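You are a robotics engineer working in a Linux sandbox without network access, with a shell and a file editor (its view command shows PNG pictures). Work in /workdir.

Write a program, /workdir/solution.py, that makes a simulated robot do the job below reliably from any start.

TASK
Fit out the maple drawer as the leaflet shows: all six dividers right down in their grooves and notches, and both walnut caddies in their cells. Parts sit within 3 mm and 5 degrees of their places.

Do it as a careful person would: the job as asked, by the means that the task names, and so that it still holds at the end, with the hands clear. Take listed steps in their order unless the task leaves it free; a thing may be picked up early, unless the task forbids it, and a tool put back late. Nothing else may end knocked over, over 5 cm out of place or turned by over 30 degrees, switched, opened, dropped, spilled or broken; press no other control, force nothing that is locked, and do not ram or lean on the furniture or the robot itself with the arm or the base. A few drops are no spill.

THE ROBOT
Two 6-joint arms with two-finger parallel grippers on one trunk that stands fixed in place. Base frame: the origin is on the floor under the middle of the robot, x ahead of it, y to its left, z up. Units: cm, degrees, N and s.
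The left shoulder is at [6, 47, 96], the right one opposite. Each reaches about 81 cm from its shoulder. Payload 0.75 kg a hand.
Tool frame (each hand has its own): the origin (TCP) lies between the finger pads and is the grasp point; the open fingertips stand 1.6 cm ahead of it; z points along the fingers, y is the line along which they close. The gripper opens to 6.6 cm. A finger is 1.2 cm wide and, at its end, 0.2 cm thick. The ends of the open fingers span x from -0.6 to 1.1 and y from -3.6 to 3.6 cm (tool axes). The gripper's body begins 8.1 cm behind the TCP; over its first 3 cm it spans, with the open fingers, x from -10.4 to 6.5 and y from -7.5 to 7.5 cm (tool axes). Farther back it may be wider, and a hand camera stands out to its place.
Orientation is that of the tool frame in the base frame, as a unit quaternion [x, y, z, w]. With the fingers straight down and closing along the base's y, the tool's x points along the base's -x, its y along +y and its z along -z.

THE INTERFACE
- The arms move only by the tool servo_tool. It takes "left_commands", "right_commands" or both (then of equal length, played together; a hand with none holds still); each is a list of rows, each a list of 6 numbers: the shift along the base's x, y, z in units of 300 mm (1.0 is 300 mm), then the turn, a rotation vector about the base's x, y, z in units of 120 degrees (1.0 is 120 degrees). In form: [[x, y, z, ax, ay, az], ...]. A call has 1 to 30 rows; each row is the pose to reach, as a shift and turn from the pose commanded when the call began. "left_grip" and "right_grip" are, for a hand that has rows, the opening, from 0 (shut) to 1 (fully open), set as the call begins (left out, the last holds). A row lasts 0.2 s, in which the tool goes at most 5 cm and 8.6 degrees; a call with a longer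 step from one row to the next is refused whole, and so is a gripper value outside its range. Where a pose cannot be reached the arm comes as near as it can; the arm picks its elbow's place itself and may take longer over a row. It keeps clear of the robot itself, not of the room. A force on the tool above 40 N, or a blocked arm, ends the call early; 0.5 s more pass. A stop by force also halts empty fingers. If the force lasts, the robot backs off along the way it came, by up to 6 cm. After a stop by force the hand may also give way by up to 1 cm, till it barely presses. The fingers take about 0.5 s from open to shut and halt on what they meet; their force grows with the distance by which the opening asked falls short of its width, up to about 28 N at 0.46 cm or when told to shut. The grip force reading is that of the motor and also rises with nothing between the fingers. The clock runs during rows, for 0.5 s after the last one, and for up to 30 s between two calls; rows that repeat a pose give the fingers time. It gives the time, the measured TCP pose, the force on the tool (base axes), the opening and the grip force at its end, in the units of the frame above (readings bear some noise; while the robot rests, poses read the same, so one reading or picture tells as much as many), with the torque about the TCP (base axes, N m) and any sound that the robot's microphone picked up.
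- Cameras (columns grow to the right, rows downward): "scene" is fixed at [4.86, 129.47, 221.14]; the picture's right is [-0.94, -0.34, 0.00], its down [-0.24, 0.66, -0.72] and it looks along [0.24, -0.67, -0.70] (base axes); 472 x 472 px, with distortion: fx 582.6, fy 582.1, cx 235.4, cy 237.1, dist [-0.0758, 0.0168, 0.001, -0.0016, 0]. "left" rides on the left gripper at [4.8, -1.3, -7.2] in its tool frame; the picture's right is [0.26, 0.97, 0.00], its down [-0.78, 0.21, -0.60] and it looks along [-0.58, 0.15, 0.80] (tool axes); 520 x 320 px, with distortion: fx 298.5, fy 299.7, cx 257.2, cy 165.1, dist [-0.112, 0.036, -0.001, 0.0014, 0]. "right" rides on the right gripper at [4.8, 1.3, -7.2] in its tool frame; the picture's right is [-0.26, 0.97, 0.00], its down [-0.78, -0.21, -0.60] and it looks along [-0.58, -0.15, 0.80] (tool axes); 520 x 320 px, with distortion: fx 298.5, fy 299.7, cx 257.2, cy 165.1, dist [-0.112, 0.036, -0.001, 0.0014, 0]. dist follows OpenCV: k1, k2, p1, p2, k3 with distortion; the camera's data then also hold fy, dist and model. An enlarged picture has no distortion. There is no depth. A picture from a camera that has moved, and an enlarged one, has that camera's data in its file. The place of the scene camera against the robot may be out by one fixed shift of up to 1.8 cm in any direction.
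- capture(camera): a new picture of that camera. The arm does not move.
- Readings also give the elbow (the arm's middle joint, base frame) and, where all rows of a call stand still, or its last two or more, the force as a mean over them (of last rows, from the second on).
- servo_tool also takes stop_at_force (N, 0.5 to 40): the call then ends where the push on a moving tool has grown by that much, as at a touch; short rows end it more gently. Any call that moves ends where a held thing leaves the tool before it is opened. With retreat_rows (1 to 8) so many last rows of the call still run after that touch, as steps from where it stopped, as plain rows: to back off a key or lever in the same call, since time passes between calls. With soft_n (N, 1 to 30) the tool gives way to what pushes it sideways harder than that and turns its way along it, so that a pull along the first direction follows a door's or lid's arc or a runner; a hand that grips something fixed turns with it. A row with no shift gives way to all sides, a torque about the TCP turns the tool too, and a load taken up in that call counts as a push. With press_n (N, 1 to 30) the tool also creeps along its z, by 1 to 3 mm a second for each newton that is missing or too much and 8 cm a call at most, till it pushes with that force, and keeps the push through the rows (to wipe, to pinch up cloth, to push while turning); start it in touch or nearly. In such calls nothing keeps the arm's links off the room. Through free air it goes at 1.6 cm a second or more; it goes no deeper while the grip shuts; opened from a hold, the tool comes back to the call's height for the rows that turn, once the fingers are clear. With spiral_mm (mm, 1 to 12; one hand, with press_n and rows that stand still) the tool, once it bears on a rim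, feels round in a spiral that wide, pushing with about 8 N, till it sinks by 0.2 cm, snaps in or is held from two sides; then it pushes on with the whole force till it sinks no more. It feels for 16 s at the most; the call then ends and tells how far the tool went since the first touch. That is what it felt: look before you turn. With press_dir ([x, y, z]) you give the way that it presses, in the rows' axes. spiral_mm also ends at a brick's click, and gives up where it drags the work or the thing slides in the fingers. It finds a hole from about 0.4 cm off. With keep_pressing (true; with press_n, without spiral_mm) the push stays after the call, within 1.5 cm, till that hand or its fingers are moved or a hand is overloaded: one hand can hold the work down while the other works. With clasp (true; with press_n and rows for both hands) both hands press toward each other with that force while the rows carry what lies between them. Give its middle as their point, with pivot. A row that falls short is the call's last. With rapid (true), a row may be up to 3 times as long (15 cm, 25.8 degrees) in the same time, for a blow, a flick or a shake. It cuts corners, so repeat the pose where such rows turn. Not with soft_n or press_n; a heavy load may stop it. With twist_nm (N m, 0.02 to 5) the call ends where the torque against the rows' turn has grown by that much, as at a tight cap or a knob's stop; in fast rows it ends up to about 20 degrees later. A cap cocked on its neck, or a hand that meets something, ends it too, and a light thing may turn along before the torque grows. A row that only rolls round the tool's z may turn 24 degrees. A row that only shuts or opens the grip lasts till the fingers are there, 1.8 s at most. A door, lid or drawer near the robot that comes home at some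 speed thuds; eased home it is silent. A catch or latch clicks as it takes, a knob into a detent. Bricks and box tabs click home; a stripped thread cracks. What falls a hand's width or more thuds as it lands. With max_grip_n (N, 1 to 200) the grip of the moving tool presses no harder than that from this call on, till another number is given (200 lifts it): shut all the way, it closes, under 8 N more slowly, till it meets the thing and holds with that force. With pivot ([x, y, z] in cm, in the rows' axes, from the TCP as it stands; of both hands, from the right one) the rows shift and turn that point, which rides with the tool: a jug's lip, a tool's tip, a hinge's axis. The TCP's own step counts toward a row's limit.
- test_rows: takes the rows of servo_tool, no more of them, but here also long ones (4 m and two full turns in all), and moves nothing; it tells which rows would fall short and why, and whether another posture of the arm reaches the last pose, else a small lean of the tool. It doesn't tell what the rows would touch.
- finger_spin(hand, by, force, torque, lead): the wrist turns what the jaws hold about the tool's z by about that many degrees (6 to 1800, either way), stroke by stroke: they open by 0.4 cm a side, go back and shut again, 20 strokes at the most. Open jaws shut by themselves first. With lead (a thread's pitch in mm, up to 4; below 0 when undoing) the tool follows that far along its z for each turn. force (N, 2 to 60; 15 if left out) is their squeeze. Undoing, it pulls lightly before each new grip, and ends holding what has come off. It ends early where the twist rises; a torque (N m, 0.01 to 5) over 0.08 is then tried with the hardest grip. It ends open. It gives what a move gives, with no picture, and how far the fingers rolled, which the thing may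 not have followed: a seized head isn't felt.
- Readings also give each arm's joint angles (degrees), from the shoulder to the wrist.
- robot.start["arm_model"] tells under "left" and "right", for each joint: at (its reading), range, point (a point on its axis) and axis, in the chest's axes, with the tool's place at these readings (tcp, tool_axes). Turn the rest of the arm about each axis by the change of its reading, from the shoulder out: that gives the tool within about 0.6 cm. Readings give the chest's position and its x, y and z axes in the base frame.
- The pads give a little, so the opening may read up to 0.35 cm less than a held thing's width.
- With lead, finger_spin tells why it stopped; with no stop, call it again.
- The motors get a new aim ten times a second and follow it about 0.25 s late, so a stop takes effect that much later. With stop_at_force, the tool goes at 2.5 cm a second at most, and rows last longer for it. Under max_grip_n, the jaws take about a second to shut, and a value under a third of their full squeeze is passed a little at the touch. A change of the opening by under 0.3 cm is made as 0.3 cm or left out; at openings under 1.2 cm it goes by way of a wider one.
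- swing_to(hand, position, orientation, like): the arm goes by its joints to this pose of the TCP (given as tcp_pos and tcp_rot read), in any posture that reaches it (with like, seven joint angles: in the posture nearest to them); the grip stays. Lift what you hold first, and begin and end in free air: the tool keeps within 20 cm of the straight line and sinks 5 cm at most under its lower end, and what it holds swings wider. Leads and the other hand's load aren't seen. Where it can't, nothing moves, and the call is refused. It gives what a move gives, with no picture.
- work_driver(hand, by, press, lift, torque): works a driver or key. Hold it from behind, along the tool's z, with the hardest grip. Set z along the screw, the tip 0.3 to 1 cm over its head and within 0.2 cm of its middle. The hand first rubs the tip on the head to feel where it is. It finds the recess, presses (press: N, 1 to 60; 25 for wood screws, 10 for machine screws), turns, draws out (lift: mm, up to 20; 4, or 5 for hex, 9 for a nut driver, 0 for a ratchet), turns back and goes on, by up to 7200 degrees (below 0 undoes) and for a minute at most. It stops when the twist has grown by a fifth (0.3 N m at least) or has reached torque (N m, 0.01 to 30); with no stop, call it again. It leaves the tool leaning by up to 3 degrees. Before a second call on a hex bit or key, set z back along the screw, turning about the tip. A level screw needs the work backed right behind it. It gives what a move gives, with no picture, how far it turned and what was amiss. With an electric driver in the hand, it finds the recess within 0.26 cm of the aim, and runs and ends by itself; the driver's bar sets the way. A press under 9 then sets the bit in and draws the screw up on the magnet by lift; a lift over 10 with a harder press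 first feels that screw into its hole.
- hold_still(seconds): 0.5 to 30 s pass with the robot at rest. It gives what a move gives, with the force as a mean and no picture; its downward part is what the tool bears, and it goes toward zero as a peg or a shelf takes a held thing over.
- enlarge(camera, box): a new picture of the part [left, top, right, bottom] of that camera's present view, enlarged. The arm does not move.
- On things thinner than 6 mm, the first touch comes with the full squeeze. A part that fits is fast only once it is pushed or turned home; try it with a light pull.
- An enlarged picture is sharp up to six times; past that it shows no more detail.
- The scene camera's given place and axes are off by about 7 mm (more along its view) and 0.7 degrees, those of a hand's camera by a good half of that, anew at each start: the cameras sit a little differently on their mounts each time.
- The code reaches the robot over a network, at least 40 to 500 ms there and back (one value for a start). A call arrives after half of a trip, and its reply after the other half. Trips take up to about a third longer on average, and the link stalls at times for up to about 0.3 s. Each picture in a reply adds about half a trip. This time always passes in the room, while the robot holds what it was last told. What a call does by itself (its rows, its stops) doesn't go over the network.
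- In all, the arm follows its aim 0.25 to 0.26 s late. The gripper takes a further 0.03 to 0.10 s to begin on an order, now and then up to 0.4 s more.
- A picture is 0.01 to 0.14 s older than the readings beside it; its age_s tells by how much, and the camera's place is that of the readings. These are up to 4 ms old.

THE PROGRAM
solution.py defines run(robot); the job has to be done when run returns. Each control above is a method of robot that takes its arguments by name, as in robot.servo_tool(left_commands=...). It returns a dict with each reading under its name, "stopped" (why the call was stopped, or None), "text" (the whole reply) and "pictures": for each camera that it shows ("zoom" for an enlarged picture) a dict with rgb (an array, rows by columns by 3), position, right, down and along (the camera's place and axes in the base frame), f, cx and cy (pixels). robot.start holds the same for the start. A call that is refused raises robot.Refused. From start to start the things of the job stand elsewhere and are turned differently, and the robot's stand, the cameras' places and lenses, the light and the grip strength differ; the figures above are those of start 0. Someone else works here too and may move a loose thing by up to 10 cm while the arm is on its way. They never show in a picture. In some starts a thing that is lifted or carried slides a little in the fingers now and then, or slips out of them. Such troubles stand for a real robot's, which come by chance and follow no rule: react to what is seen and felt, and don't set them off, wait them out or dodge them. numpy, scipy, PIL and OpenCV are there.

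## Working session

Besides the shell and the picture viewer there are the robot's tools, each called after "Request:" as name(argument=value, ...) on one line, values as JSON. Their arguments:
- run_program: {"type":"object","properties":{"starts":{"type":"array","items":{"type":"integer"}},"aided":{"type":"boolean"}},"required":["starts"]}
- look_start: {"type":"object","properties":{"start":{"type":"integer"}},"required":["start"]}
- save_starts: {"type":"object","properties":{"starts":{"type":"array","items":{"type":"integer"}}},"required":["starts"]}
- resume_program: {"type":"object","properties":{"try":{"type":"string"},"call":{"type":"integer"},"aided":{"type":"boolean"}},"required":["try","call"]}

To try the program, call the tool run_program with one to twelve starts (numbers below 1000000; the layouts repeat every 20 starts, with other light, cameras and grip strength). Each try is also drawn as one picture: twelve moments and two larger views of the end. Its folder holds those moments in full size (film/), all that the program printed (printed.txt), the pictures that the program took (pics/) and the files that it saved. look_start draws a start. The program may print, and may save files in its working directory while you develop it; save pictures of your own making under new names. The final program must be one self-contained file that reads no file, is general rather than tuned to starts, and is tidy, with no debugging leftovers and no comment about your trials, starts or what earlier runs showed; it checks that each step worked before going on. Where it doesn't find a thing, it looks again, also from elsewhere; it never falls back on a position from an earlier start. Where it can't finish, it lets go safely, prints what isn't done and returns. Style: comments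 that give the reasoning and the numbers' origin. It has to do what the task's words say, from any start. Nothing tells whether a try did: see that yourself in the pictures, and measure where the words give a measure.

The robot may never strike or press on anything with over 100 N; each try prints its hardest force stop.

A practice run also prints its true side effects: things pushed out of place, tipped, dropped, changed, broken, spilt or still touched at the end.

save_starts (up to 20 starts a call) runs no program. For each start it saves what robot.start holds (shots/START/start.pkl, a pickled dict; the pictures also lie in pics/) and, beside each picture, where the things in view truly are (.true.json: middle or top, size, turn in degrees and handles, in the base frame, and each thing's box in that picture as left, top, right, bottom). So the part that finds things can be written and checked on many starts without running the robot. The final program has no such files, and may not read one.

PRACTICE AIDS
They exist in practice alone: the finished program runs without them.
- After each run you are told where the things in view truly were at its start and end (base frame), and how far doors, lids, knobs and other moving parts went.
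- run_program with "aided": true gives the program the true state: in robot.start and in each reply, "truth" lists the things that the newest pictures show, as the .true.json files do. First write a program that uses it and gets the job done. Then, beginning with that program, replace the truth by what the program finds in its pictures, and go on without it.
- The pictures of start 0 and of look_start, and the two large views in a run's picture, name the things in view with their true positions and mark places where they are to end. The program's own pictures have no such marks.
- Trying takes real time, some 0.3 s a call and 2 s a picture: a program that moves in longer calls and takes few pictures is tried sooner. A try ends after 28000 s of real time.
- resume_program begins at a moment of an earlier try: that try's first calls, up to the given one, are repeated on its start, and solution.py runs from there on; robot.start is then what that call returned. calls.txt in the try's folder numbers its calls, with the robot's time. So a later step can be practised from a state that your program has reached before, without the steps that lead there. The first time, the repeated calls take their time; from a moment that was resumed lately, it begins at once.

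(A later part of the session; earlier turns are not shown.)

```bash
cd /workdir; ls; wc -l src/*.py; cat dev/build.sh; cat src/p0_head.py; cat src/p4_arm.py
```

```text
dev
pics
runs
shots
solution.py
src
start0
   106 src/p0_head.py
   123 src/p1_model.py
    94 src/p2_filter.py
   233 src/p3_vision.py
   281 src/p4_arm.py
   270 src/p5_room.py
   155 src/p6_setup.py
   278 src/p7_plan.py
   331 src/p8_fit.py
   134 src/p9_job.py
  2005 total
#!/bin/bash
# usage: build.sh [dev tail files...]; with none, the clean program
cd /workdir; cat src/p*.py > dev/core.py; cat src/p*.py dev/rec.py > dev/full.py
if [ $# = 0 ]; then cat src/p*.py | grep -v '# dbg$' > solution.py; else cat src/p*.py $(for f in "$@"; do echo dev/$f; done) > solution.py; fi
python3 -m py_compile solution.py && rm -rf __pycache__
"""Fit out the maple drawer: six dividers and two caddies, as the leaflet shows.

The arms' readings are off by several degrees, while a groove takes a divider only
within about 2 mm. So the kit itself serves as a calibration target: one Kalman filter
holds the errors of both arms and all cameras and the pose of every part, and each
picture corrects it by the edges of a model of the kit. One hand carries a part while
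the other hand's camera watches it go in.

Units are cm and radians. A pose is a 4 x 4 matrix; a small step of a pose is a
6-vector (shift, rotation vector) in that pose's own axes.
"""
import collections
import functools
import itertools

import cv2
import numpy as np
from scipy.spatial.transform import Rotation

DEG = np.pi / 180
X, Y, Z = 0, 1, 2


class Trouble(Exception):
    """A step could not be done; the text says why."""


class Astray(Trouble):
    """A part is not where it was believed to be."""


# ---------------------------------------------------------------- poses

def rot(axis, angle):
    c, s = np.cos(angle), np.sin(angle)
    i, j = (axis + 1) % 3, (axis + 2) % 3
    R = np.eye(3)
    R[i, i] = R[j, j] = c
    R[j, i], R[i, j] = s, -s
    return R


def pose(R=None, p=(0, 0, 0)):
    T = np.eye(4)
    T[:3, 3] = p
    if R is not None:
        T[:3, :3] = R
    return T


def inv(T):
    return pose(T[:3, :3].T, -T[:3, :3].T @ T[:3, 3])


def apply(T, points):
    return np.asarray(points) @ T[:3, :3].T + T[:3, 3]


def moved(T, balls):
    """Balls are rows [x, y, z, radius]."""
    return np.c_[apply(T, balls[:, :3]), balls[:, 3]]


def raised(T, height):
    return pose(p=(0, 0, height)) @ T


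def step(d):
    """The pose that a step leads to."""
    return pose(cv2.Rodrigues(np.array(d[3:], float))[0], d[:3])


def unstep(T):
    return np.r_[T[:3, 3], Rotation.from_matrix(T[:3, :3]).as_rotvec()]


def gap(A, B):
    """Shift and turn from B to A, in the axes in which both are given."""
    return unstep(pose(A[:3, :3] @ B[:3, :3].T, A[:3, 3] - B[:3, 3]))


def skew(p):
    return np.cross(np.eye(3), p)


def adjoint(T):
    """Carries a step in the axes of T over to the axes in which T is given."""
    A = np.zeros((6, 6))
    A[:3, :3] = A[3:, 3:] = T[:3, :3]
    A[:3, 3:] = skew(T[:3, 3]) @ T[:3, :3]
    return A


def spread(shift, degrees):
    """Standard deviations of a step, from one number or three for each half."""
    return np.r_[np.broadcast_to(shift, 3), np.broadcast_to(degrees, 3) * DEG]


def norm(v):
    return np.linalg.norm(v, axis=-1)


def unit(v):
    return v / (norm(v)[..., None] + 1e-12)


# ---------------------------------------------------------------- the arms

JOINTS = [0, 1, 3, 4, 5, 6]             # the readings list a third joint that never moves
DOWN = np.diag([-1.0, 1.0, -1.0])       # fingers down, closing along y
OPEN = 6.6

# Outline of the open +y finger as its camera sees it, in tool axes: upper edge, the tip's
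# two corners, lower edge. Triangulated from the two hand cameras.
FINGER = np.array([[1.69, 4.82, -2.0], [0.95, 3.33, 1.6], [-0.03, 3.28, 1.48], [-1.23, 3.6, -2.0]])


def finger_balls(opening):
    """Balls [x, y, z, radius] in tool axes that fill the fingers; they taper as FINGER does."""
    balls = []
    for back in (0.3, 1.0, 1.9, 3.0, 4.4, 6.2, 8.2):
        radius = max(0.3, 0.1 + 0.21 * back)
        for x in (-0.05 - 0.33 * back + radius, 0.95 + 0.2 * back - radius):
            balls += [[x, side * (opening / 2 + radius), 1.6 - back, radius] for side in (-1, 1)]
    return np.array(balls)


# The rest of the hand, as the other hand's camera shows it: the fingers' rail, the housing
# and its bracket, the camera on either side, motor and wrist.
HAND_BALLS = np.array([[0.6, y, -10.0, 2.6] for y in (-5, 0, 5)] + [[-8.0, 0, -10.8, 3.2], [-4.0, 0, -12.0, 2.5]]
                      + [[5.3, y, -8.3, 1.5] for y in (-1.3, 1.3)] + [[0, 0, -14.5, 3.5], [0, 0, -20.0, 4.0]])


SHUN = 2.5      # the robot keeps its hands and arms about this far apart by its own rules


@functools.lru_cache(maxsize=64)
def hand_balls(opening, extra=0.0):
    return np.r_[finger_balls(opening), HAND_BALLS + [0, 0, 0, extra]]


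class Linkage(Frame):
    """An arm's six joints from the shoulder on. What is uncertain is each joint's zero."""

    def __init__(self, belief, parent, model):
        super().__init__(belief, parent, None, np.full(6, 3 * DEG))
        points = np.array(model['point'])
        self.side = np.sign(model['axis'][0][Z])      # the left arm counts three joints backward
        self.lengths = norm(np.diff([points[1], points[3], points[5], model['tcp']], axis=0))
        upper = rot(Z, -self.side * model['at'][0] * DEG) @ (points[3] - points[1])
        self.crank = np.arctan2(upper[X], upper[Z]) - model['at'][1] * DEG     # the elbow is set off
        self.limits = np.array(model['range'])[JOINTS] * DEG
        self.q, self.zeros = np.zeros(6), np.zeros(6)

    def forward(self, q):
        """The tool's pose, and the axis of each joint and a point on it."""
        A = rot(Z, self.side * q[0])
        B = A @ rot(Y, q[1] + q[2] - np.pi / 2)
        C = B @ rot(X, self.side * q[3]) @ rot(Y, q[4])
        elbow = A @ rot(Y, q[1] + self.crank)[:, Z] * self.lengths[0]
        wrist = elbow + B[:, X] * self.lengths[1]
        T = pose(C @ rot(X, self.side * q[5]) @ rot(Y, np.pi / 2), wrist + C[:, X] * self.lengths[2])
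        axes = np.array([self.side * A[:, Z], A[:, Y], A[:, Y], self.side * B[:, X], C[:, Y], self.side * C[:, X]])
        return T, axes, np.array([np.zeros(3), np.zeros(3), elbow, wrist, wrist, wrist])

    def backward(self, T):
        """Joint angles, elbow up, that put the tool at T; None where it is too far."""
        (a, b, c), R = self.lengths, T[:3, :3]
        wrist = T[:3, 3] - R[:, Z] * c
        far = norm(wrist)
        if not 15 < far < a + b:
            return None
        heading = np.arctan2(wrist[Y], wrist[X])
        lean = np.arccos(wrist[Z] / far) - np.arccos((a * a + far * far - b * b) / (2 * a * far))
        bend = np.arccos((far * far - a * a - b * b) / (2 * a * b))
        M = (rot(Z, heading) @ rot(Y, lean + bend - np.pi / 2)).T @ R @ rot(Y, -np.pi / 2)
        return np.array([self.side * heading, lean - self.crank, bend + self.crank,
                         self.side * np.arctan2(M[1, 0], -M[2, 0]), np.arccos(np.clip(M[0, 0], -1, 1)),
                         self.side * np.arctan2(M[0, 1], M[0, 2])])

    def rates(self, q):
        """Shift and turn of the tool, in the shoulder's axes, for each joint's turn."""
        T, axes, points = self.forward(q)
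        return np.c_[np.cross(axes, T[:3, 3] - points), axes].T

    def true_angles(self):
        return self.q + self.zeros + self.belief.x[self.slot]

    def settle(self):
        self.zeros = self.zeros + self.belief.x[self.slot]

    def own_pose(self):
        return self.forward(self.true_angles())[0]

    def own_motion(self):
        return adjoint(pose(self.own_pose()[:3, :3].T)) @ self.rates(self.true_angles())


class Arm:
    """One arm, moved by its joints: rows are the poses of chosen joint angles, so that none
    can be out of reach. Angles q are those that the motors read."""

    WANDER = spread(0.04, 0.06)     # what the calibration leaves unexplained, anew in each posture

    def __init__(self, robot, name, belief, arms):
        self.robot, self.name, self.belief, self.arms = robot, name, belief, arms
        model, picture = robot.start['arm_model'][name], robot.start['pictures'][name]
        self.shoulder = np.array(model['point'][1]) + np.round(robot.start['chest position'], 1)
        self.base = Frame(belief, None, pose(p=self.shoulder), spread(0.6, (0.6, 0.6, 0.3)))
        self.links = Linkage(belief, self.base, model)
        self.wrist = Frame(belief, self.links, pose(), spread(0.5, 0.4))
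        self.hand = Frame(belief, self.wrist, pose(), self.WANDER)      # carries the camera
        self.tool = Frame(belief, self.hand, pose(), spread((0.04, 0.03, 0.08), 0.3))
        self.held, self.width = None, 0.0       # the part in the fingers, and its width there
        self.lags = np.zeros((2, 6))
        self.read(robot.start)
        self.mount = inv(pose(p=self.shoulder) @ self.links.forward(self.q)[0]) @ camera_pose(picture)
        self.goal = self.aim = None     # the angles last wanted, and those commanded for them
        self.aim_known = False

    @property
    def q(self):
        return self.links.q

    def read(self, reply):
        """Take in the readings. They are rounded, so tool pose and elbow sharpen the angles."""
        value = lambda key: np.array(reply[f'{self.name}_{key}'], float)
        q = value('joint angles')[JOINTS] * DEG
        T, axes, points = self.links.forward(q)
        told = pose(Rotation.from_quat(value('tcp_rot')).as_matrix(), value('tcp_pos') - self.shoulder)
        elbow_rates = np.cross(axes, points[2] - points).T * (np.arange(6) < 2)
        weights = 1 / np.repeat([0.015, 0.001, 0.015, 0.0006, 0.0006], 3)     # noise of each kind
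        A = np.r_[self.links.rates(q), elbow_rates, np.eye(6)] * weights[:, None]
        b = np.r_[gap(told, T), value('elbow') - self.shoulder - points[2], np.zeros(6)] * weights
        self.opening, self.time = float(value('opening')), float(reply['time_s'])
        self.arrive(q + np.linalg.lstsq(A, b, rcond=None)[0])

    def read_camera(self, picture):
        """A picture comes without readings, but the joints creep; its camera's place tells how far."""
        told = pose(p=-self.shoulder) @ camera_pose(picture) @ inv(self.mount)
        self.arrive(self.q + np.linalg.solve(self.links.rates(self.q), gap(told, self.links.forward(self.q)[0])))

    def arrive(self, q):
        self.hand.relax(np.exp(-norm(q - self.q) / (40 * DEG)), self.WANDER)
        self.links.q = q

    # Where things are for given angles, and the other way round.

    def tip(self):
        return self.wrist.local @ self.hand.local @ self.tool.local

    def tool_at(self, q):
        return self.base.local @ self.links.forward(q + self.links.zeros)[0] @ self.tip()

    def angles_for(self, T, margin=6 * DEG):
        """Angles that truly put the tool at T. None near a joint's limit, or where elbow or
        wrist are so straight that the robot might take the other way round them."""
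        true = self.links.backward(inv(self.base.local) @ T @ inv(self.tip()))
        if true is None:
            return None
        q = true - self.links.zeros
        free = np.minimum(q - self.links.limits[:, 0], self.links.limits[:, 1] - q).min()
        bend = min(min(q[2], true[2]) - self.links.crank - 3 * DEG, q[4], true[4])
        return q if free > 0.6 * margin and bend > 3 * DEG + 2 * margin else None

    def balls(self, q=None, opening=None):
        """Balls [x, y, z, radius] that fill fingers, hand and arm."""
        q = self.q if q is None else q
        balls = moved(self.tool_at(q), hand_balls(self.opening if opening is None else opening))
        shoulder, elbow, wrist = apply(self.base.local, self.links.forward(q + self.links.zeros)[2][1:4])
        links = np.r_[np.linspace(shoulder, elbow, 6)[2:], np.linspace(elbow, wrist, 8)[1:-1]]
        return np.r_[balls, np.c_[links, np.full(len(links), 4.5)]]

    # Moving.

    def lag(self, q, way):
        """How far the command must lead the angles q, for joints that turn up (+1), down (-1)
        or not at all (0): the sag under the arm's weight, plus the friction, which grows with
        that load. The figures are this type of arm's means; self.lags learns the rest."""
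        T, axes, points = self.links.forward(q)
        elbow, wrist = points[2], points[3]
        load = np.zeros(6)      # N m, from the links' masses in kg and the joints that bear them
        for mass, centre, n in ((0.8, 0.7 * elbow, 2), (0.75, (elbow + wrist) / 2, 3),
                                (0.9, 0.6 * wrist + 0.4 * T[:3, 3], 5)):
            load[:n] += (axes * np.cross(centre - points, [0, 0, -0.0981 * mass])).sum(1)[:n]
        sag = np.array([0, -0.15 - 0.13 * load[1], -0.6, -load[3], -0.08, 0]) * DEG
        friction = np.array([0.26, 0.15 + 0.08 * load[1], 0.34, 0.12, 0.14, 0.22]) * DEG
        return sag + self.lags[0] + way * (friction + self.lags[1])

    def aim_at(self, q):
        """Command the angles outright. Rows count from the commanded pose, which no reading
        tells, so it is set like this whenever that count is in doubt."""
        aim = q + self.lag(q, 0)
        T = self.links.forward(aim)[0]
        try:
            reply = self.robot.swing_to(hand=self.name, position=(T[:3, 3] + self.shoulder).tolist(),
                                        orientation=Rotation.from_matrix(T[:3, :3]).as_quat().tolist(),
                                        like=np.insert(q / DEG, 2, 0).tolist())
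        except self.robot.Refused:      # it is tried again after the next move through free air
            print('   swing refused')  # dbg
            return
        self.goal, self.aim, self.aim_known = q, aim, True
        for arm in self.arms:
            arm.read(reply)

    def stay(self):
        """Begin afresh from where the arm is. At the start and after a stop, the command is near."""
        self.goal, self.aim, self.aim_known = self.q, self.q, False
        self.aim_at(self.q)

    def send(self, aims, **options):
        """Play commanded angles as rows; False if the robot stopped early or fell short. Twenty
        rows of 8 degrees stay under the half turn that a rotation vector can tell."""
        scale = np.repeat([30, 120 * DEG], 3)
        for first in range(0, len(aims), 20):
            batch, T = aims[first:first + 20], self.links.forward(self.aim)[0]
            rows = [(gap(self.links.forward(aim)[0], T) / scale).tolist() for aim in batch]
            reply = self.robot.servo_tool(**{f'{self.name}_commands': rows}, **options)
            self.aim = batch[-1]
            for arm in self.arms:
                arm.read(reply)
            why = reply['stopped'] or next((line for line in reply['text'].splitlines() if 'out of reach' in line), '')
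            if why:
                print(f'The {self.name} arm: {why}')
                self.stay()
                return False
        return True

    def travel(self, route):
        """Go through the angles of a route, at up to 4.5 cm and 8 degrees a row."""
        corners = [self.aim] + [q + self.lag(q, 0) for q in route]
        fine = np.concatenate([np.linspace(a, b, 24, endpoint=False) for a, b in zip(corners, corners[1:])]
                              + [corners[-1:]])
        poses = [self.links.forward(aim)[0] for aim in fine]
        steps = np.array([gap(b, a) for a, b in zip(poses, poses[1:])])
        rows = np.r_[0, np.cumsum(np.maximum(norm(steps[:, :3]) / 4.5, norm(steps[:, 3:]) / (7.8 * DEG)) + 1e-9)]
        pace = np.r_[0.3, 0.7, np.ones(int(rows[-1])), 0.6, 0.3, 0.1, 0]      # ease in and out
        marks = np.cumsum(pace) / pace.sum() * rows[-1]
        self.goal = route[-1]
        arrived = self.send(np.array([np.interp(marks, rows, column) for column in fine.T]).T)
        if arrived and not self.aim_known:
            self.aim_at(self.goal)
        return arrived

    def line(self, B, pace=0.3, free=True, **options):
        """Take the tool straight to B, pace cm a row, leading each joint by its lag. Where it
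        ends in free air, what is left over improves the lags; only in part, since the joints
        stick and slip by some 0.15 degrees at random. False if the robot stopped early."""
        A = self.tool_at(self.goal)
        whole = unstep(inv(A) @ B)
        count = int(max(norm(whole[:3]), 12 * norm(whole[3:])) / pace) + 2
        aims, way, last = [self.aim], np.zeros(6), self.q
        for share in np.linspace(0, 1, count + 1)[1:]:
            q = self.angles_for(A @ step(share * whole), 2 * DEG)
            if q is None:
                raise Trouble(f'the {self.name} arm does not reach')
            moves = abs(q - last) > 0.04 * DEG
            way, last = np.where(moves, np.sign(q - last), way), np.where(moves, q, last)
            aims.append(np.where(way != 0, q + self.lag(q, way), aims[-1]))
        self.goal = q
        arrived = self.send(aims[1:] + aims[-1:] * 2 + [q + self.lag(q, 0)], **options)   # led on, they would creep
        if arrived and free and norm(gap(self.tool.pose(), B)[:3]) > 0.8:       # more than any lag
            print('   far miss', gap(self.tool.pose(), B)[:3])  # dbg
            self.aim_at(q)
        elif arrived and free and self.aim_known:
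            left = np.clip(q - self.q, -0.5 * DEG, 0.5 * DEG) * abs(way)
            self.lags = np.clip(self.lags + [0.25 * left, 0.08 * way * left], -0.5 * DEG, 0.5 * DEG)
        return arrived

    def grip(self, opening):
        """Open or shut the fingers, without moving."""
        self.send([self.aim] * 3, **{f'{self.name}_grip': min(opening / OPEN, 1.0)})

    def grips(self):
        """Whether the opening suits the width; things read about 1 mm thinner between the pads."""
        return abs(self.opening + 0.1 - self.width) < 0.3

    def check_grip(self):
        if self.held and not self.grips():
            raise Astray(f'the {self.held.name} has left the fingers')


def camera_pose(picture):
    axes = np.array([picture['right'], picture['down'], picture['along']]).T
    return pose(Rotation.from_matrix(axes).as_matrix(), picture['position'])
```

```bash
cd /workdir; cat src/p5_room.py; cat src/p6_setup.py
```

```text
# ---------------------------------------------------------------- the workplace

# The leaflet is a sheet that leans back on a flat foot; its origin is under its front edge.
LEANING = pose(rot(Y, 30 * DEG))
LEAFLET = [apply(LEANING, list(itertools.product((0, 0.2), (-21, 21), (0, 30.5)))),
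           np.array(list(itertools.product((0, 19.3), (-21, 21), (0, 0.2))))]

# Boxes (pose, low, high) for what has no model. In the board's axes: the table, and space for
# the cloths, up to 13 cm high, beside the board. On the robot's base: its own deck.
TABLE_TOP = (pose(), (-25, -99, -9), (60, 99, -BOARD))
CLOTHS = [(pose(), (-25, -99, 0), (60, -47, 13)), (pose(), (-25, 51, 0), (60, 99, 8))]
DECK = (pose(), (-40, -99, 0), (17, 99, 89))

# Until it is found, the kit is somewhere on the table between the arms.
ANYWHERE = pose(p=(43, 0, TABLE + BOARD)), spread((10, 12, 0.3), (0.1, 0.1, 5))

# A right fit finds about 0.75 of a body's edge points in a picture, and a wrong one 0.2.
FOUND = 0.5


def box_distance(balls, boxes):
    """The least distance from any ball to any box (pose, low, high)."""
    poses, low, high = boxes
    local = balls[:, :3] @ poses[:, :3, :3] - poses[:, None, :3, 3] @ poses[:, :3, :3]
    outside = np.maximum(low[:, None] - local, local - high[:, None])
    return (norm(np.maximum(outside, 0)) + np.minimum(outside.max(2), 0) - balls[:, 3]).min()


def ball_distance(some, others):
    return (norm(some[:, None, :3] - others[:, :3]) - some[:, 3:] - others[:, 3]).min()


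def part_balls(shape, T, spacing=2.4):
    axes = [np.linspace(a + 0.3, b - 0.3, int((b - a - 0.6) / spacing + 1.9)) for a, b in zip(shape.low, shape.high)]
    points = apply(T, list(itertools.product(*axes)))
    return np.c_[points, np.full(len(points), 0.3)]


class Workplace:
    """The robot and the kit as they are believed to be: looking at them, and moving among them."""

    def __init__(self, robot):
        self.robot, self.belief, self.rng = robot, Belief(), np.random.default_rng(0)
        belief = self.belief
        self.arms = []
        self.arms += [Arm(robot, name, belief, self.arms) for name in ('left', 'right')]
        for arm in self.arms:
            arm.stay()
        self.scene = Frame(belief, None, camera_pose(robot.start['pictures']['scene']), spread(1.3, 0.7))
        self.board = Body(belief, 'board', None, *ANYWHERE)
        # Cleats and racks leave the drawer and the dividers a little play.
        self.drawer = Body(belief, 'drawer', self.board, pose(), spread((0.08, 0.08, 0.01), (0.03, 0.03, 0.2)))
        self.dividers = [Body(belief, name, self.board, pose(p=(0, y, 0)), spread((0.15, 0.04, 0.01), (1, 0.03, 0.2)))
                         for name, y, _ in RACKS]
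        self.caddies = [Body(belief, 'caddy', self.board, pose(p=(0, 40, 0)), np.zeros(6)) for _ in range(2)]
        self.parts = self.dividers + self.caddies
        self.known = [self.board, self.drawer] + self.dividers      # the caddies join when found
        self.misses = collections.Counter()     # added costs of grasps that have failed
        # Until it is found, the leaflet may stand anywhere behind the board.
        self.leaflet = (pose(p=(17, 0, -BOARD)) @ LEANING, (0, -38, 0), (30, 38, 36))

    def other(self, arm):
        return self.arms[arm is self.arms[0]]

    # Keeping clear.

    def boxes(self, without=(), keep_out=True):
        """Boxes that fill the table and what is known on it, and if asked the space to keep out
        of. While a part is missing, that includes a slab for wherever it may be."""
        boxes = [(T, *box) for body in self.known if body not in without
                 for T in [body.pose()] for box in body.shape.boxes]
        on_board = [TABLE_TOP, self.leaflet, *CLOTHS] if keep_out else [TABLE_TOP]
        boxes += [DECK] + [(self.board.pose() @ T, low, high) for T, low, high in on_board]
        if keep_out and any(part not in self.known for part in self.parts):
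            boxes.append((self.board.pose(), (-25, -99, 0), (60, 99, 11)))
        return [np.array(column, float) for column in zip(*boxes)]

    def balls(self, arm, q=None):
        """Balls that fill an arm and what it holds."""
        if not arm.held:
            return arm.balls(q)
        T = arm.tool_at(arm.q if q is None else q) @ arm.held.local
        return np.r_[arm.balls(q), part_balls(arm.held.shape, T)]

    def clearance_of(self, arm):
        """A function that tells how far the arm, at given angles, is from everything else."""
        boxes, other = self.boxes(without=[arm.held]), self.balls(self.other(arm))

        def clearance(q):
            balls = self.balls(arm, q)
            return min(box_distance(balls, boxes), ball_distance(balls, other) - SHUN)
        return clearance

    def margin(self, arm):
        """Clearance wanted on the way: 2 cm for lag and cut corners, and the arm's doubt."""
        return 2 + min(np.sqrt(np.trace(arm.tool.doubt_against(self.drawer)[:3, :3])), 5)

    def route(self, arm, goal):
        """Angles to go through, or None. Ends that lie closer than the margin lower it."""
        clearance = self.clearance_of(arm)
        need = min(self.margin(arm), clearance(arm.q) - 0.4, clearance(goal) - 0.4)
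        if clearance(goal) < -1:
            return None

        def free(route):
            return all(clearance(q) >= need for a, b in zip([arm.q] + route, route)
                       for q in self.rng.permutation(np.linspace(a, b, int(norm(b - a) / (4 * DEG)) + 3)))

        def routes():
            yield [goal]
            for height in (4, 8, 14):
                up, over = (arm.angles_for(raised(arm.tool_at(q), height)) for q in (arm.q, goal))
                yield from ([up, goal], [over, goal], [up, over, goal])
            for wide in np.linspace(5, 30, 60) * DEG:
                via = (arm.q + goal) / 2 + wide * self.rng.normal(size=6) * [1, 0.6, 0.6, 0.5, 0.5, 1.5]
                yield [arm.angles_for(arm.tool_at(via)), goal]
            yield [self.home(arm), goal]
        return next((r for r in routes() if all(q is not None for q in r) and free(r)), None)

    @staticmethod
    def home(arm, inward=0):
        """High in front of its own shoulder, out of the other arm's way; the camera looks
        ahead, or is turned inward."""
        return arm.angles_for(pose(rot(Z, -np.sign(arm.shoulder[Y]) * inward) @ DOWN, arm.shoulder + (26, 0, 12)))

    def go(self, arm, goal):
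        """Take an arm to these angles, sending the other one home if it is idle and in the way."""
        for _ in range(3 if goal is not None else 0):
            route, other = self.route(arm, goal), self.other(arm)
            if not other.held and (route is None or ball_distance(self.balls(arm, goal), self.balls(other)) < 4):
                away = self.route(other, self.home(other))
                if away:
                    other.travel(away)
                route = self.route(arm, goal)
            if route and arm.travel(route):
                return
            arm.check_grip()
        raise Trouble(f'the {arm.name} arm found no free way')

    # Looking.

    def view(self, arm=None, picture=None):
        """The view of an arm's camera, or else the scene camera's; with a picture, or as planned."""
        lens = picture or self.robot.start['pictures'][arm.name if arm else 'scene']
        view = View(arm.hand if arm else self.scene, arm.mount if arm else pose(),
                    lens['f'], (lens['cx'], lens['cy']), lens['rgb'].shape[1::-1])
        others = np.concatenate([a.balls() for a in self.arms if a is not arm])
        if arm:
            roots = [FINGER[1] + 2.1 * (FINGER[0] - FINGER[1]), FINGER[2] + 2.1 * (FINGER[3] - FINGER[2])]
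            finger = np.r_[FINGER[1:3], roots] + [0, (arm.opening - OPEN) / 2, 0]
            for side in (-1, 1):
                view.hidden |= view.outline(apply(arm.tool.pose(), finger * [1, side, 1]))
        if picture:     # near where the robot should be, its grey tells just where it is
            view.develop(picture['rgb'])
            view.hidden |= view.grey & (grown(view.hidden, 30) | view.discs(others, 3) | (arm is None))
        else:
            view.hidden |= view.discs(others)
        view.hidden = grown(view.hidden, 3)
        return view

    def photograph(self, arm=None, points=None):
        """A new picture, enlarged to show these points and a little more."""
        name = arm.name if arm else 'scene'
        whole, lens = self.view(arm), self.robot.start['pictures'][name]
        low, high = np.zeros(2), whole.size
        if points is not None:
            ideal = (whole.project(points)[0] - whole.centre) / whole.f
            r2 = np.minimum((ideal ** 2).sum(1, keepdims=True), 1.2)
            pixel = ideal * (1 + lens['dist'][0] * r2 + lens['dist'][1] * r2 ** 2) * whole.f + whole.centre
            half = np.maximum(np.ptp(pixel, axis=0) / 2 + 8, whole.size / 10)     # at most five times
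            middle = np.clip((pixel.min(0) + pixel.max(0)) / 2, 20, whole.size - 20)
            low, high = np.maximum(middle - half, 0), np.minimum(middle + half, whole.size)
        picture = self.robot.enlarge(camera=name, box=[int(a) for a in (*low, *high)])['pictures']['zoom']
        if arm:
            arm.read_camera(picture)
        return self.view(arm, picture)

    def blur(self, view, body):
        """By how many pixels a body may lie off in a view."""
        C, corners = body.doubt_against(view.frame), body.shape.corners
        worst = max(np.trace(A @ C @ A.T) for A in (np.c_[np.eye(3), -skew(p)] for p in corners))
        return np.sqrt(worst) / view.pixel_size(body.pose()[:3, 3])

    def evidence(self, view, group):
        """+1 where a pixel has the group's colour, -0.7 where not; 0 where the robot hides it
        or another thing accounts for the colour: a known part, or one over 13 cm wide."""
        wood = group[0].shape.wood
        evidence = (1.7 * view.colours[wood] - 0.7) * ~view.hidden
        half = int(6.5 / view.pixel_size(group[0].pose()[:3, 3]))
        other = grown(~grown(np.pad(evidence <= 0, 1, constant_values=True), half), half + 3)[1:-1, 1:-1]
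        for body in self.known:
            if body.shape.wood == wood and body not in group:
                other |= grown(view.outline(apply(body.pose(), body.shape.corners)), 2)
        return np.where(other, np.minimum(evidence, 0), evidence)

    def seek(self, view, leader, group, tries=2000):
        """Put the correction on trial that lays a rigid group of parts on its colour."""
        view.refresh()
        boxes = [apply(body.pose_in(leader), hull) for body in group for hull in body.shape.hulls]
        goal = inv(view.frame.pose()) @ search([(view, self.evidence(view, group))], leader.pose(), boxes,
                                               leader.doubt_against(view.frame), tries, self.rng)
        for _ in range(3):
            self.belief.explain(leader.motion_against(view.frame), unstep(inv(leader.pose_in(view.frame)) @ goal))

    def fit(self, view, wanted):
        """Fit the wanted bodies, leaving out those whose edges are not where they should be. Gives
        the fit's merit and information, and a vote on each body: +1 seen, -1 missed, 0 hidden."""
        start = self.belief.x.copy()
        H, (found,), (expected,) = fit_edges(self.belief, [view], self.known, wanted)
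        view.found = {b: (f / max(e, 1), int(e)) for b, f, e in zip(wanted, found, expected)}  # dbg
        votes = np.sign(found - FOUND * expected) * (expected >= 12)
        if votes.min() < 0 < votes.max():
            self.belief.x = start
            H = fit_edges(self.belief, [view], self.known, list(itertools.compress(wanted, votes >= 0)))[0]
        return (found - FOUND * expected).sum(), H, votes

    def examine(self, view, subject=None):
        """Correct the belief by a picture, and give its votes by body. Where edges could be
        mistaken for others, colour finds the way first, and more of them have to fit."""
        wanted, belief, trials = self.known[1:], self.belief, []
        standing = [d for d in self.dividers if d in self.known and d.parent in (self.board, self.drawer)]
        kit_vague = self.blur(view, self.drawer) > 8
        subject_vague = subject is not None and self.blur(view, subject) > 4
        for by_colour in (False, True) if kit_vague or subject_vague else (False,):
            belief.x[:] = 0
            if by_colour and kit_vague and standing:
                self.seek(view, self.board, standing, 5000)
            if by_colour and subject_vague:
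                self.seek(view, subject, [subject])
            trials.append((*self.fit(view, wanted), belief.x.copy()))
            view.founds = getattr(view, 'founds', [])[:len(trials) - 1] + [view.found]  # dbg
        view.found = view.founds[np.argmax([t[0] for t in trials])]  # dbg
        merit, H, votes, belief.x = max(trials, key=lambda trial: trial[0])
        if votes.max() < 1 or merit < (60 if kit_vague else 0):
            belief.x[:], H, votes = 0, 0 * H, np.minimum(votes, 0)
        belief.accept(H)
        view.refresh()
        return collections.Counter(dict(zip(wanted, votes)))

    def try_out(self, part, views):
        """The merit of a part's pose in some views, the pose as fitted, and how many views bear
        it out. The belief stays as it is."""
        _, found, expected = fit_edges(self.belief, views, list(dict.fromkeys(self.known + [part])), [part])
        T, self.belief.x[:] = part.pose(), 0
        return (found - FOUND * expected).sum(), T, ((expected >= 20) & (found > FOUND * expected)).sum()

    def viewpoints(self, arm, target, distances, count):
        """Angles, clear of everything, from which an arm's camera has the target in the upper
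        middle of its picture, which the open fingers leave free."""
        clearance, margin = self.clearance_of(arm), self.margin(arm)
        for _ in range(60 * count):
            heading, roll = self.rng.uniform(-np.pi, np.pi, 2)
            sight = rot(Z, heading) @ rot(Y, self.rng.uniform(115, 178) * DEG) @ rot(Z, roll)
            camera = pose(sight @ rot(X, -17 * DEG), target - sight[:, Z] * self.rng.uniform(*distances))
            q = arm.angles_for(camera @ inv(arm.mount) @ arm.tool.local)
            if q is not None and abs(q[3]) < 80 * DEG and abs(q[5]) < 150 * DEG and clearance(q) > margin + 1:
                yield q
                count -= 1
                if not count:
                    return

    def planned_view(self, arm, q):
        """The view that an arm's camera would have at the angles q."""
        now, arm.links.q = arm.q, q
        view = self.view(arm)
        arm.links.q = now
        return view.pin(self.drawer)



class Survey(Workplace):
    """Finding the kit, and calibrating the arms and cameras on it."""

    def find_kit(self):
        """The pattern of red dividers tells roughly where the kit is, and its edges must bear
        that out. Where the scene camera does not find it, the hands look across the table."""
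        for arm in self.arms:
            self.go(arm, self.home(arm))
        for arm in [None, None, *self.arms] * 2:
            self.board.reset(None, *ANYWHERE)
            if arm:
                self.go(arm, self.home(arm, 60 * DEG))
            self.seek(self.photograph(arm), self.board, self.dividers, 12000)
            self.belief.accept(0 * self.belief.P)
            self.board.reset(None, self.board.local, spread((1.5, 1.5, 0.3), (0.1, 0.1, 1.5)))
            if self.examine(self.photograph(arm, apply(self.board.pose(), self.board.shape.corners))).total() >= 3:
                return
        raise Trouble('the kit is nowhere to be seen')

    def find_fingers(self, arm, views):
        """Locate the fingers against the camera. They are the one thing that is dark in every view."""
        light = np.log(np.max([view.rgb.mean(2) for view in views], 0) + 10)
        t = np.linspace(0.1, 0.9, 12)[:, None, None]
        lines = np.stack([FINGER[:-1], FINGER[1:]], 1)
        lines = np.r_[lines, lines[:, ::-1] * [1, -1, 1]]      # the finger lies to the left of each line
        points, along = lines[:, 0] + t * (lines[:, 1] - lines[:, 0]), unit(lines[:, 1] - lines[:, 0])
        view, shift = views[0], np.zeros(3)
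        view.refresh()
        for width in (24, 16, 10, 6, 3, 2, 1, 1):
            shifts = shift + np.r_[np.zeros((1, 3)), 0.02 * width * self.rng.normal(size=(600, 3))]
            pixel, ahead = (view.project(apply(arm.hand.pose(), p + shifts[:, None, None]))[0]
                            for p in (points, points + 0.01 * along))
            across = unit(ahead - pixel)[..., ::-1] * [-1, 1]
            contrast = 0
            for offset in np.array([-1, -0.5, 0.5, 1]) * width:
                u, v = (pixel + offset * across).reshape(len(shifts), -1, 2).astype(np.float32).transpose(2, 0, 1)
                contrast += np.sign(offset) * cv2.remap(light, u, v, cv2.INTER_LINEAR, borderMode=cv2.BORDER_REPLICATE)
            shift = shifts[np.minimum(contrast, 2).sum(1).argmax()]
        arm.tool.local = pose(p=shift)

    def calibrate(self, arm):
        """Look at the kit from postures that differ much, first from afar."""
        visited, views = [], []
        for _ in range(16):
            first = len(views) < 2
            side = 0 if first else 10 * np.sign(arm.shoulder[Y]) * (len(views) % 2)
            target = apply(self.drawer.pose(), (0, side, 4))
            options = list(self.viewpoints(arm, target, (42, 55) if first else (22, 42), 24))
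            shown = np.array([len(Edges(self.planned_view(arm, q), self.known, self.dividers if first else
                                        [self.drawer], 12).owner) for q in options])
            novelty = [min([norm((q - v) * [1.5, 1.5, 1.5, 1, 1, 0.7]) for v in visited] + [1.5]) for q in options]
            if not options:
                continue
            visited.append(options[np.argmax(shown ** (2 if first else 0.7) * novelty)])
            self.go(arm, visited[-1])
            view = self.photograph(arm)
            if self.examine(view)[self.drawer] > 0:
                views.append(view)
            if len(views) == 7:
                self.find_fingers(arm, views)
                return self.go(arm, self.home(arm))
        raise Trouble(f'the {arm.name} camera does not find the drawer')

    def look_at(self, target, earlier):
        """A steep picture of a place from a free hand, from another side than the earlier views."""
        options = []
        for arm in self.arms:
            for q in () if arm.held else self.viewpoints(arm, target, (28, 42), 12):
                view = self.planned_view(arm, q)
                sight = unit(target - view.T[:3, 3])
                novelty = min([norm(sight - unit(target - v.T[:3, 3])) for v in earlier] + [0.7])
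                blocked = view.discs(self.other(arm).balls()).mean()
                options.append((sight[Z] - novelty + 2 * blocked + 0.05 * norm(q - arm.q), arm, q))
        if not options:
            raise Trouble('no camera gets to look there')
        _, arm, q = min(options, key=lambda option: option[0])
        self.go(arm, q)
        return self.photograph(arm)

    def find_leaflet(self):
        """Narrow the space kept free for the leaflet down to where it stands, with 1 cm to
        spare. It is white on the wood, but for its pictures, which cover a quarter of it."""
        behind, views = pose(p=(23, 0, -BOARD)), [self.photograph().pin(self.drawer)]
        for side in (-1, 1):
            view = self.look_at(apply(self.board.pose() @ behind, (3, 14 * side, 6)), views)
            self.examine(view)
            views.append(view.pin(self.drawer))
        looks = [(view, np.where(view.colours['paper'], 1, -0.7 * ~view.hidden)) for view in views]
        doubt = np.diag(spread((3, 10, 0), (0, 0, 12)) ** 2)
        T = search(looks, self.board.pose() @ behind, LEAFLET, doubt, 6000, self.rng)
        sheet = np.concatenate([evidence[view.outline(apply(T, LEAFLET[0]))] for view, evidence in looks])
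        print('leaflet', unstep(inv(self.board.pose()) @ T @ pose(p=(9.65, 0, 0))) * [1, 1, 1, 57.3, 57.3, 57.3], (sheet > 0).sum() / (sheet < 0).sum())  # dbg
        if (sheet > 0).sum() > 1.5 * (sheet < 0).sum():
            self.leaflet = (inv(self.board.pose()) @ T @ LEANING, (-1, -22, 0), (30, 22, 32))

    def locate(self, *parts, likely=()):
        """Find parts anew, however they lie; likely poses are tried besides. Looks go in turn to
        where a part was last believed to be, ever wider round that, and to the best guess so far."""
        self.known = [body for body in self.known if body not in parts]
        last, views = {part: part.pose_in(self.drawer) for part in parts}, []
        for attempt in range(9):
            missing = [part for part in parts if part not in self.known]
            if not missing:
                return
            near = {part: apply(self.drawer.pose(), [*last[part][:2, 3] + 1.5 * attempt * self.rng.normal(size=2), 3])
                    if attempt % 2 == 0 else apply(part.pose(), part.shape.middle) for part in missing}
            target = near[missing[0]]
            for source in ('hand', 'hand', 'scene')[attempt > 0:2 + (attempt % 3 == 0)]:
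                view = (self.look_at(target, views) if source == 'hand' else
                        self.photograph(None, target + 24 * np.r_[np.eye(3), -np.eye(3)] * [1, 1, 0.3]))
                self.examine(view)
                views.append(view.pin(self.drawer))
            for part in missing:
                self.recognise(part, near[part], [last[part], *likely], views[-6:])
        if any(part not in self.known for part in parts):
            raise Trouble(f'a {parts[0].name} is nowhere to be seen')

    def guesses(self, part, near, views):
        """Poses that lay a part on its colour in all views: standing on the board, or any way
        up. Colour does not tell which of its sides is which, so each comes in four flips."""
        shape, looks = part.shape, [(view, self.evidence(view, [part])) for view in views]
        hulls, centred = [hull - shape.middle for hull in shape.hulls], pose(p=-shape.middle)
        turn = 1 / np.sqrt(shape.half @ shape.half - shape.half ** 2) / DEG     # degrees that move a corner by 1 cm
        standing = shape.middle[Z], spread((8, 8, 0.3), (1, 1, 50))
        anyhow = 3.5, spread((8, 8, 2), (50, 2 * turn[Y], 50))
        for height, wide in (standing, anyhow, anyhow, anyhow):
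            T = pose(p=(near[X], near[Y], self.board.pose()[Z, 3] + height))
            for sigma, tries in ((wide, 6000), (spread(1.2, 1.2 * turn), 2000)):
                T = search(looks, T, hulls, np.diag(sigma ** 2), tries, self.rng)
            print('   colour %.0f' % search.score, T[:3, 3], Rotation.from_matrix(T[:3, :3]).as_euler('xyz', True))  # dbg
            for flip in shape.flips:
                yield T @ centred @ flip, spread(0.5, 0.6 * turn)

    def recognise(self, part, near, likely, views):
        """Fit each guess by its edges, and take the best that is not stuck in another thing. Its
        notches may be hidden, so a guess loses a little by how far it is turned from the first
        likely pose. The part counts as known again if three views bear it out."""
        K, boxes = self.drawer.pose(), self.boxes(without=[part], keep_out=False)

        def trial(T, sigma):
            part.reset(self.drawer, inv(K) @ T, np.zeros(6))
            part.loosen(sigma, pose(p=part.shape.middle))
            merit, T, witnesses = self.try_out(part, views)
            sunk = max(-box_distance(part_balls(part.shape, T, 1.0), boxes) - 0.3, 0)
            return merit - 100 * sunk - 3 * norm(gap(T, K @ likely[0])[3:]), witnesses, T, sigma

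        trials = [trial(K @ P, spread(0.1, 0.5)) for P in likely]
        trials += [trial(T, sigma) for T, sigma in self.guesses(part, near, views)]
        trials += [trial(T, sigma) for _, _, T, sigma in sorted(trials, key=lambda t: -t[0])[:5]]
        merit, witnesses, T, _ = max(trials, key=lambda t: t[0])
        print('   edges %.0f' % merit, witnesses, 'of', len(views), apply(T, part.shape.middle), 'xyz', Rotation.from_matrix(T[:3, :3]).as_euler('xyz', True), np.round([t[0] for t in trials]))  # dbg
        part.reset(self.drawer, inv(K) @ T, spread(0.15, 1))
        part.unmoved = norm(gap(T, K @ likely[0]) / spread(0.4, 4)) < 1
        if witnesses >= 3:
            self.known.append(part)
```

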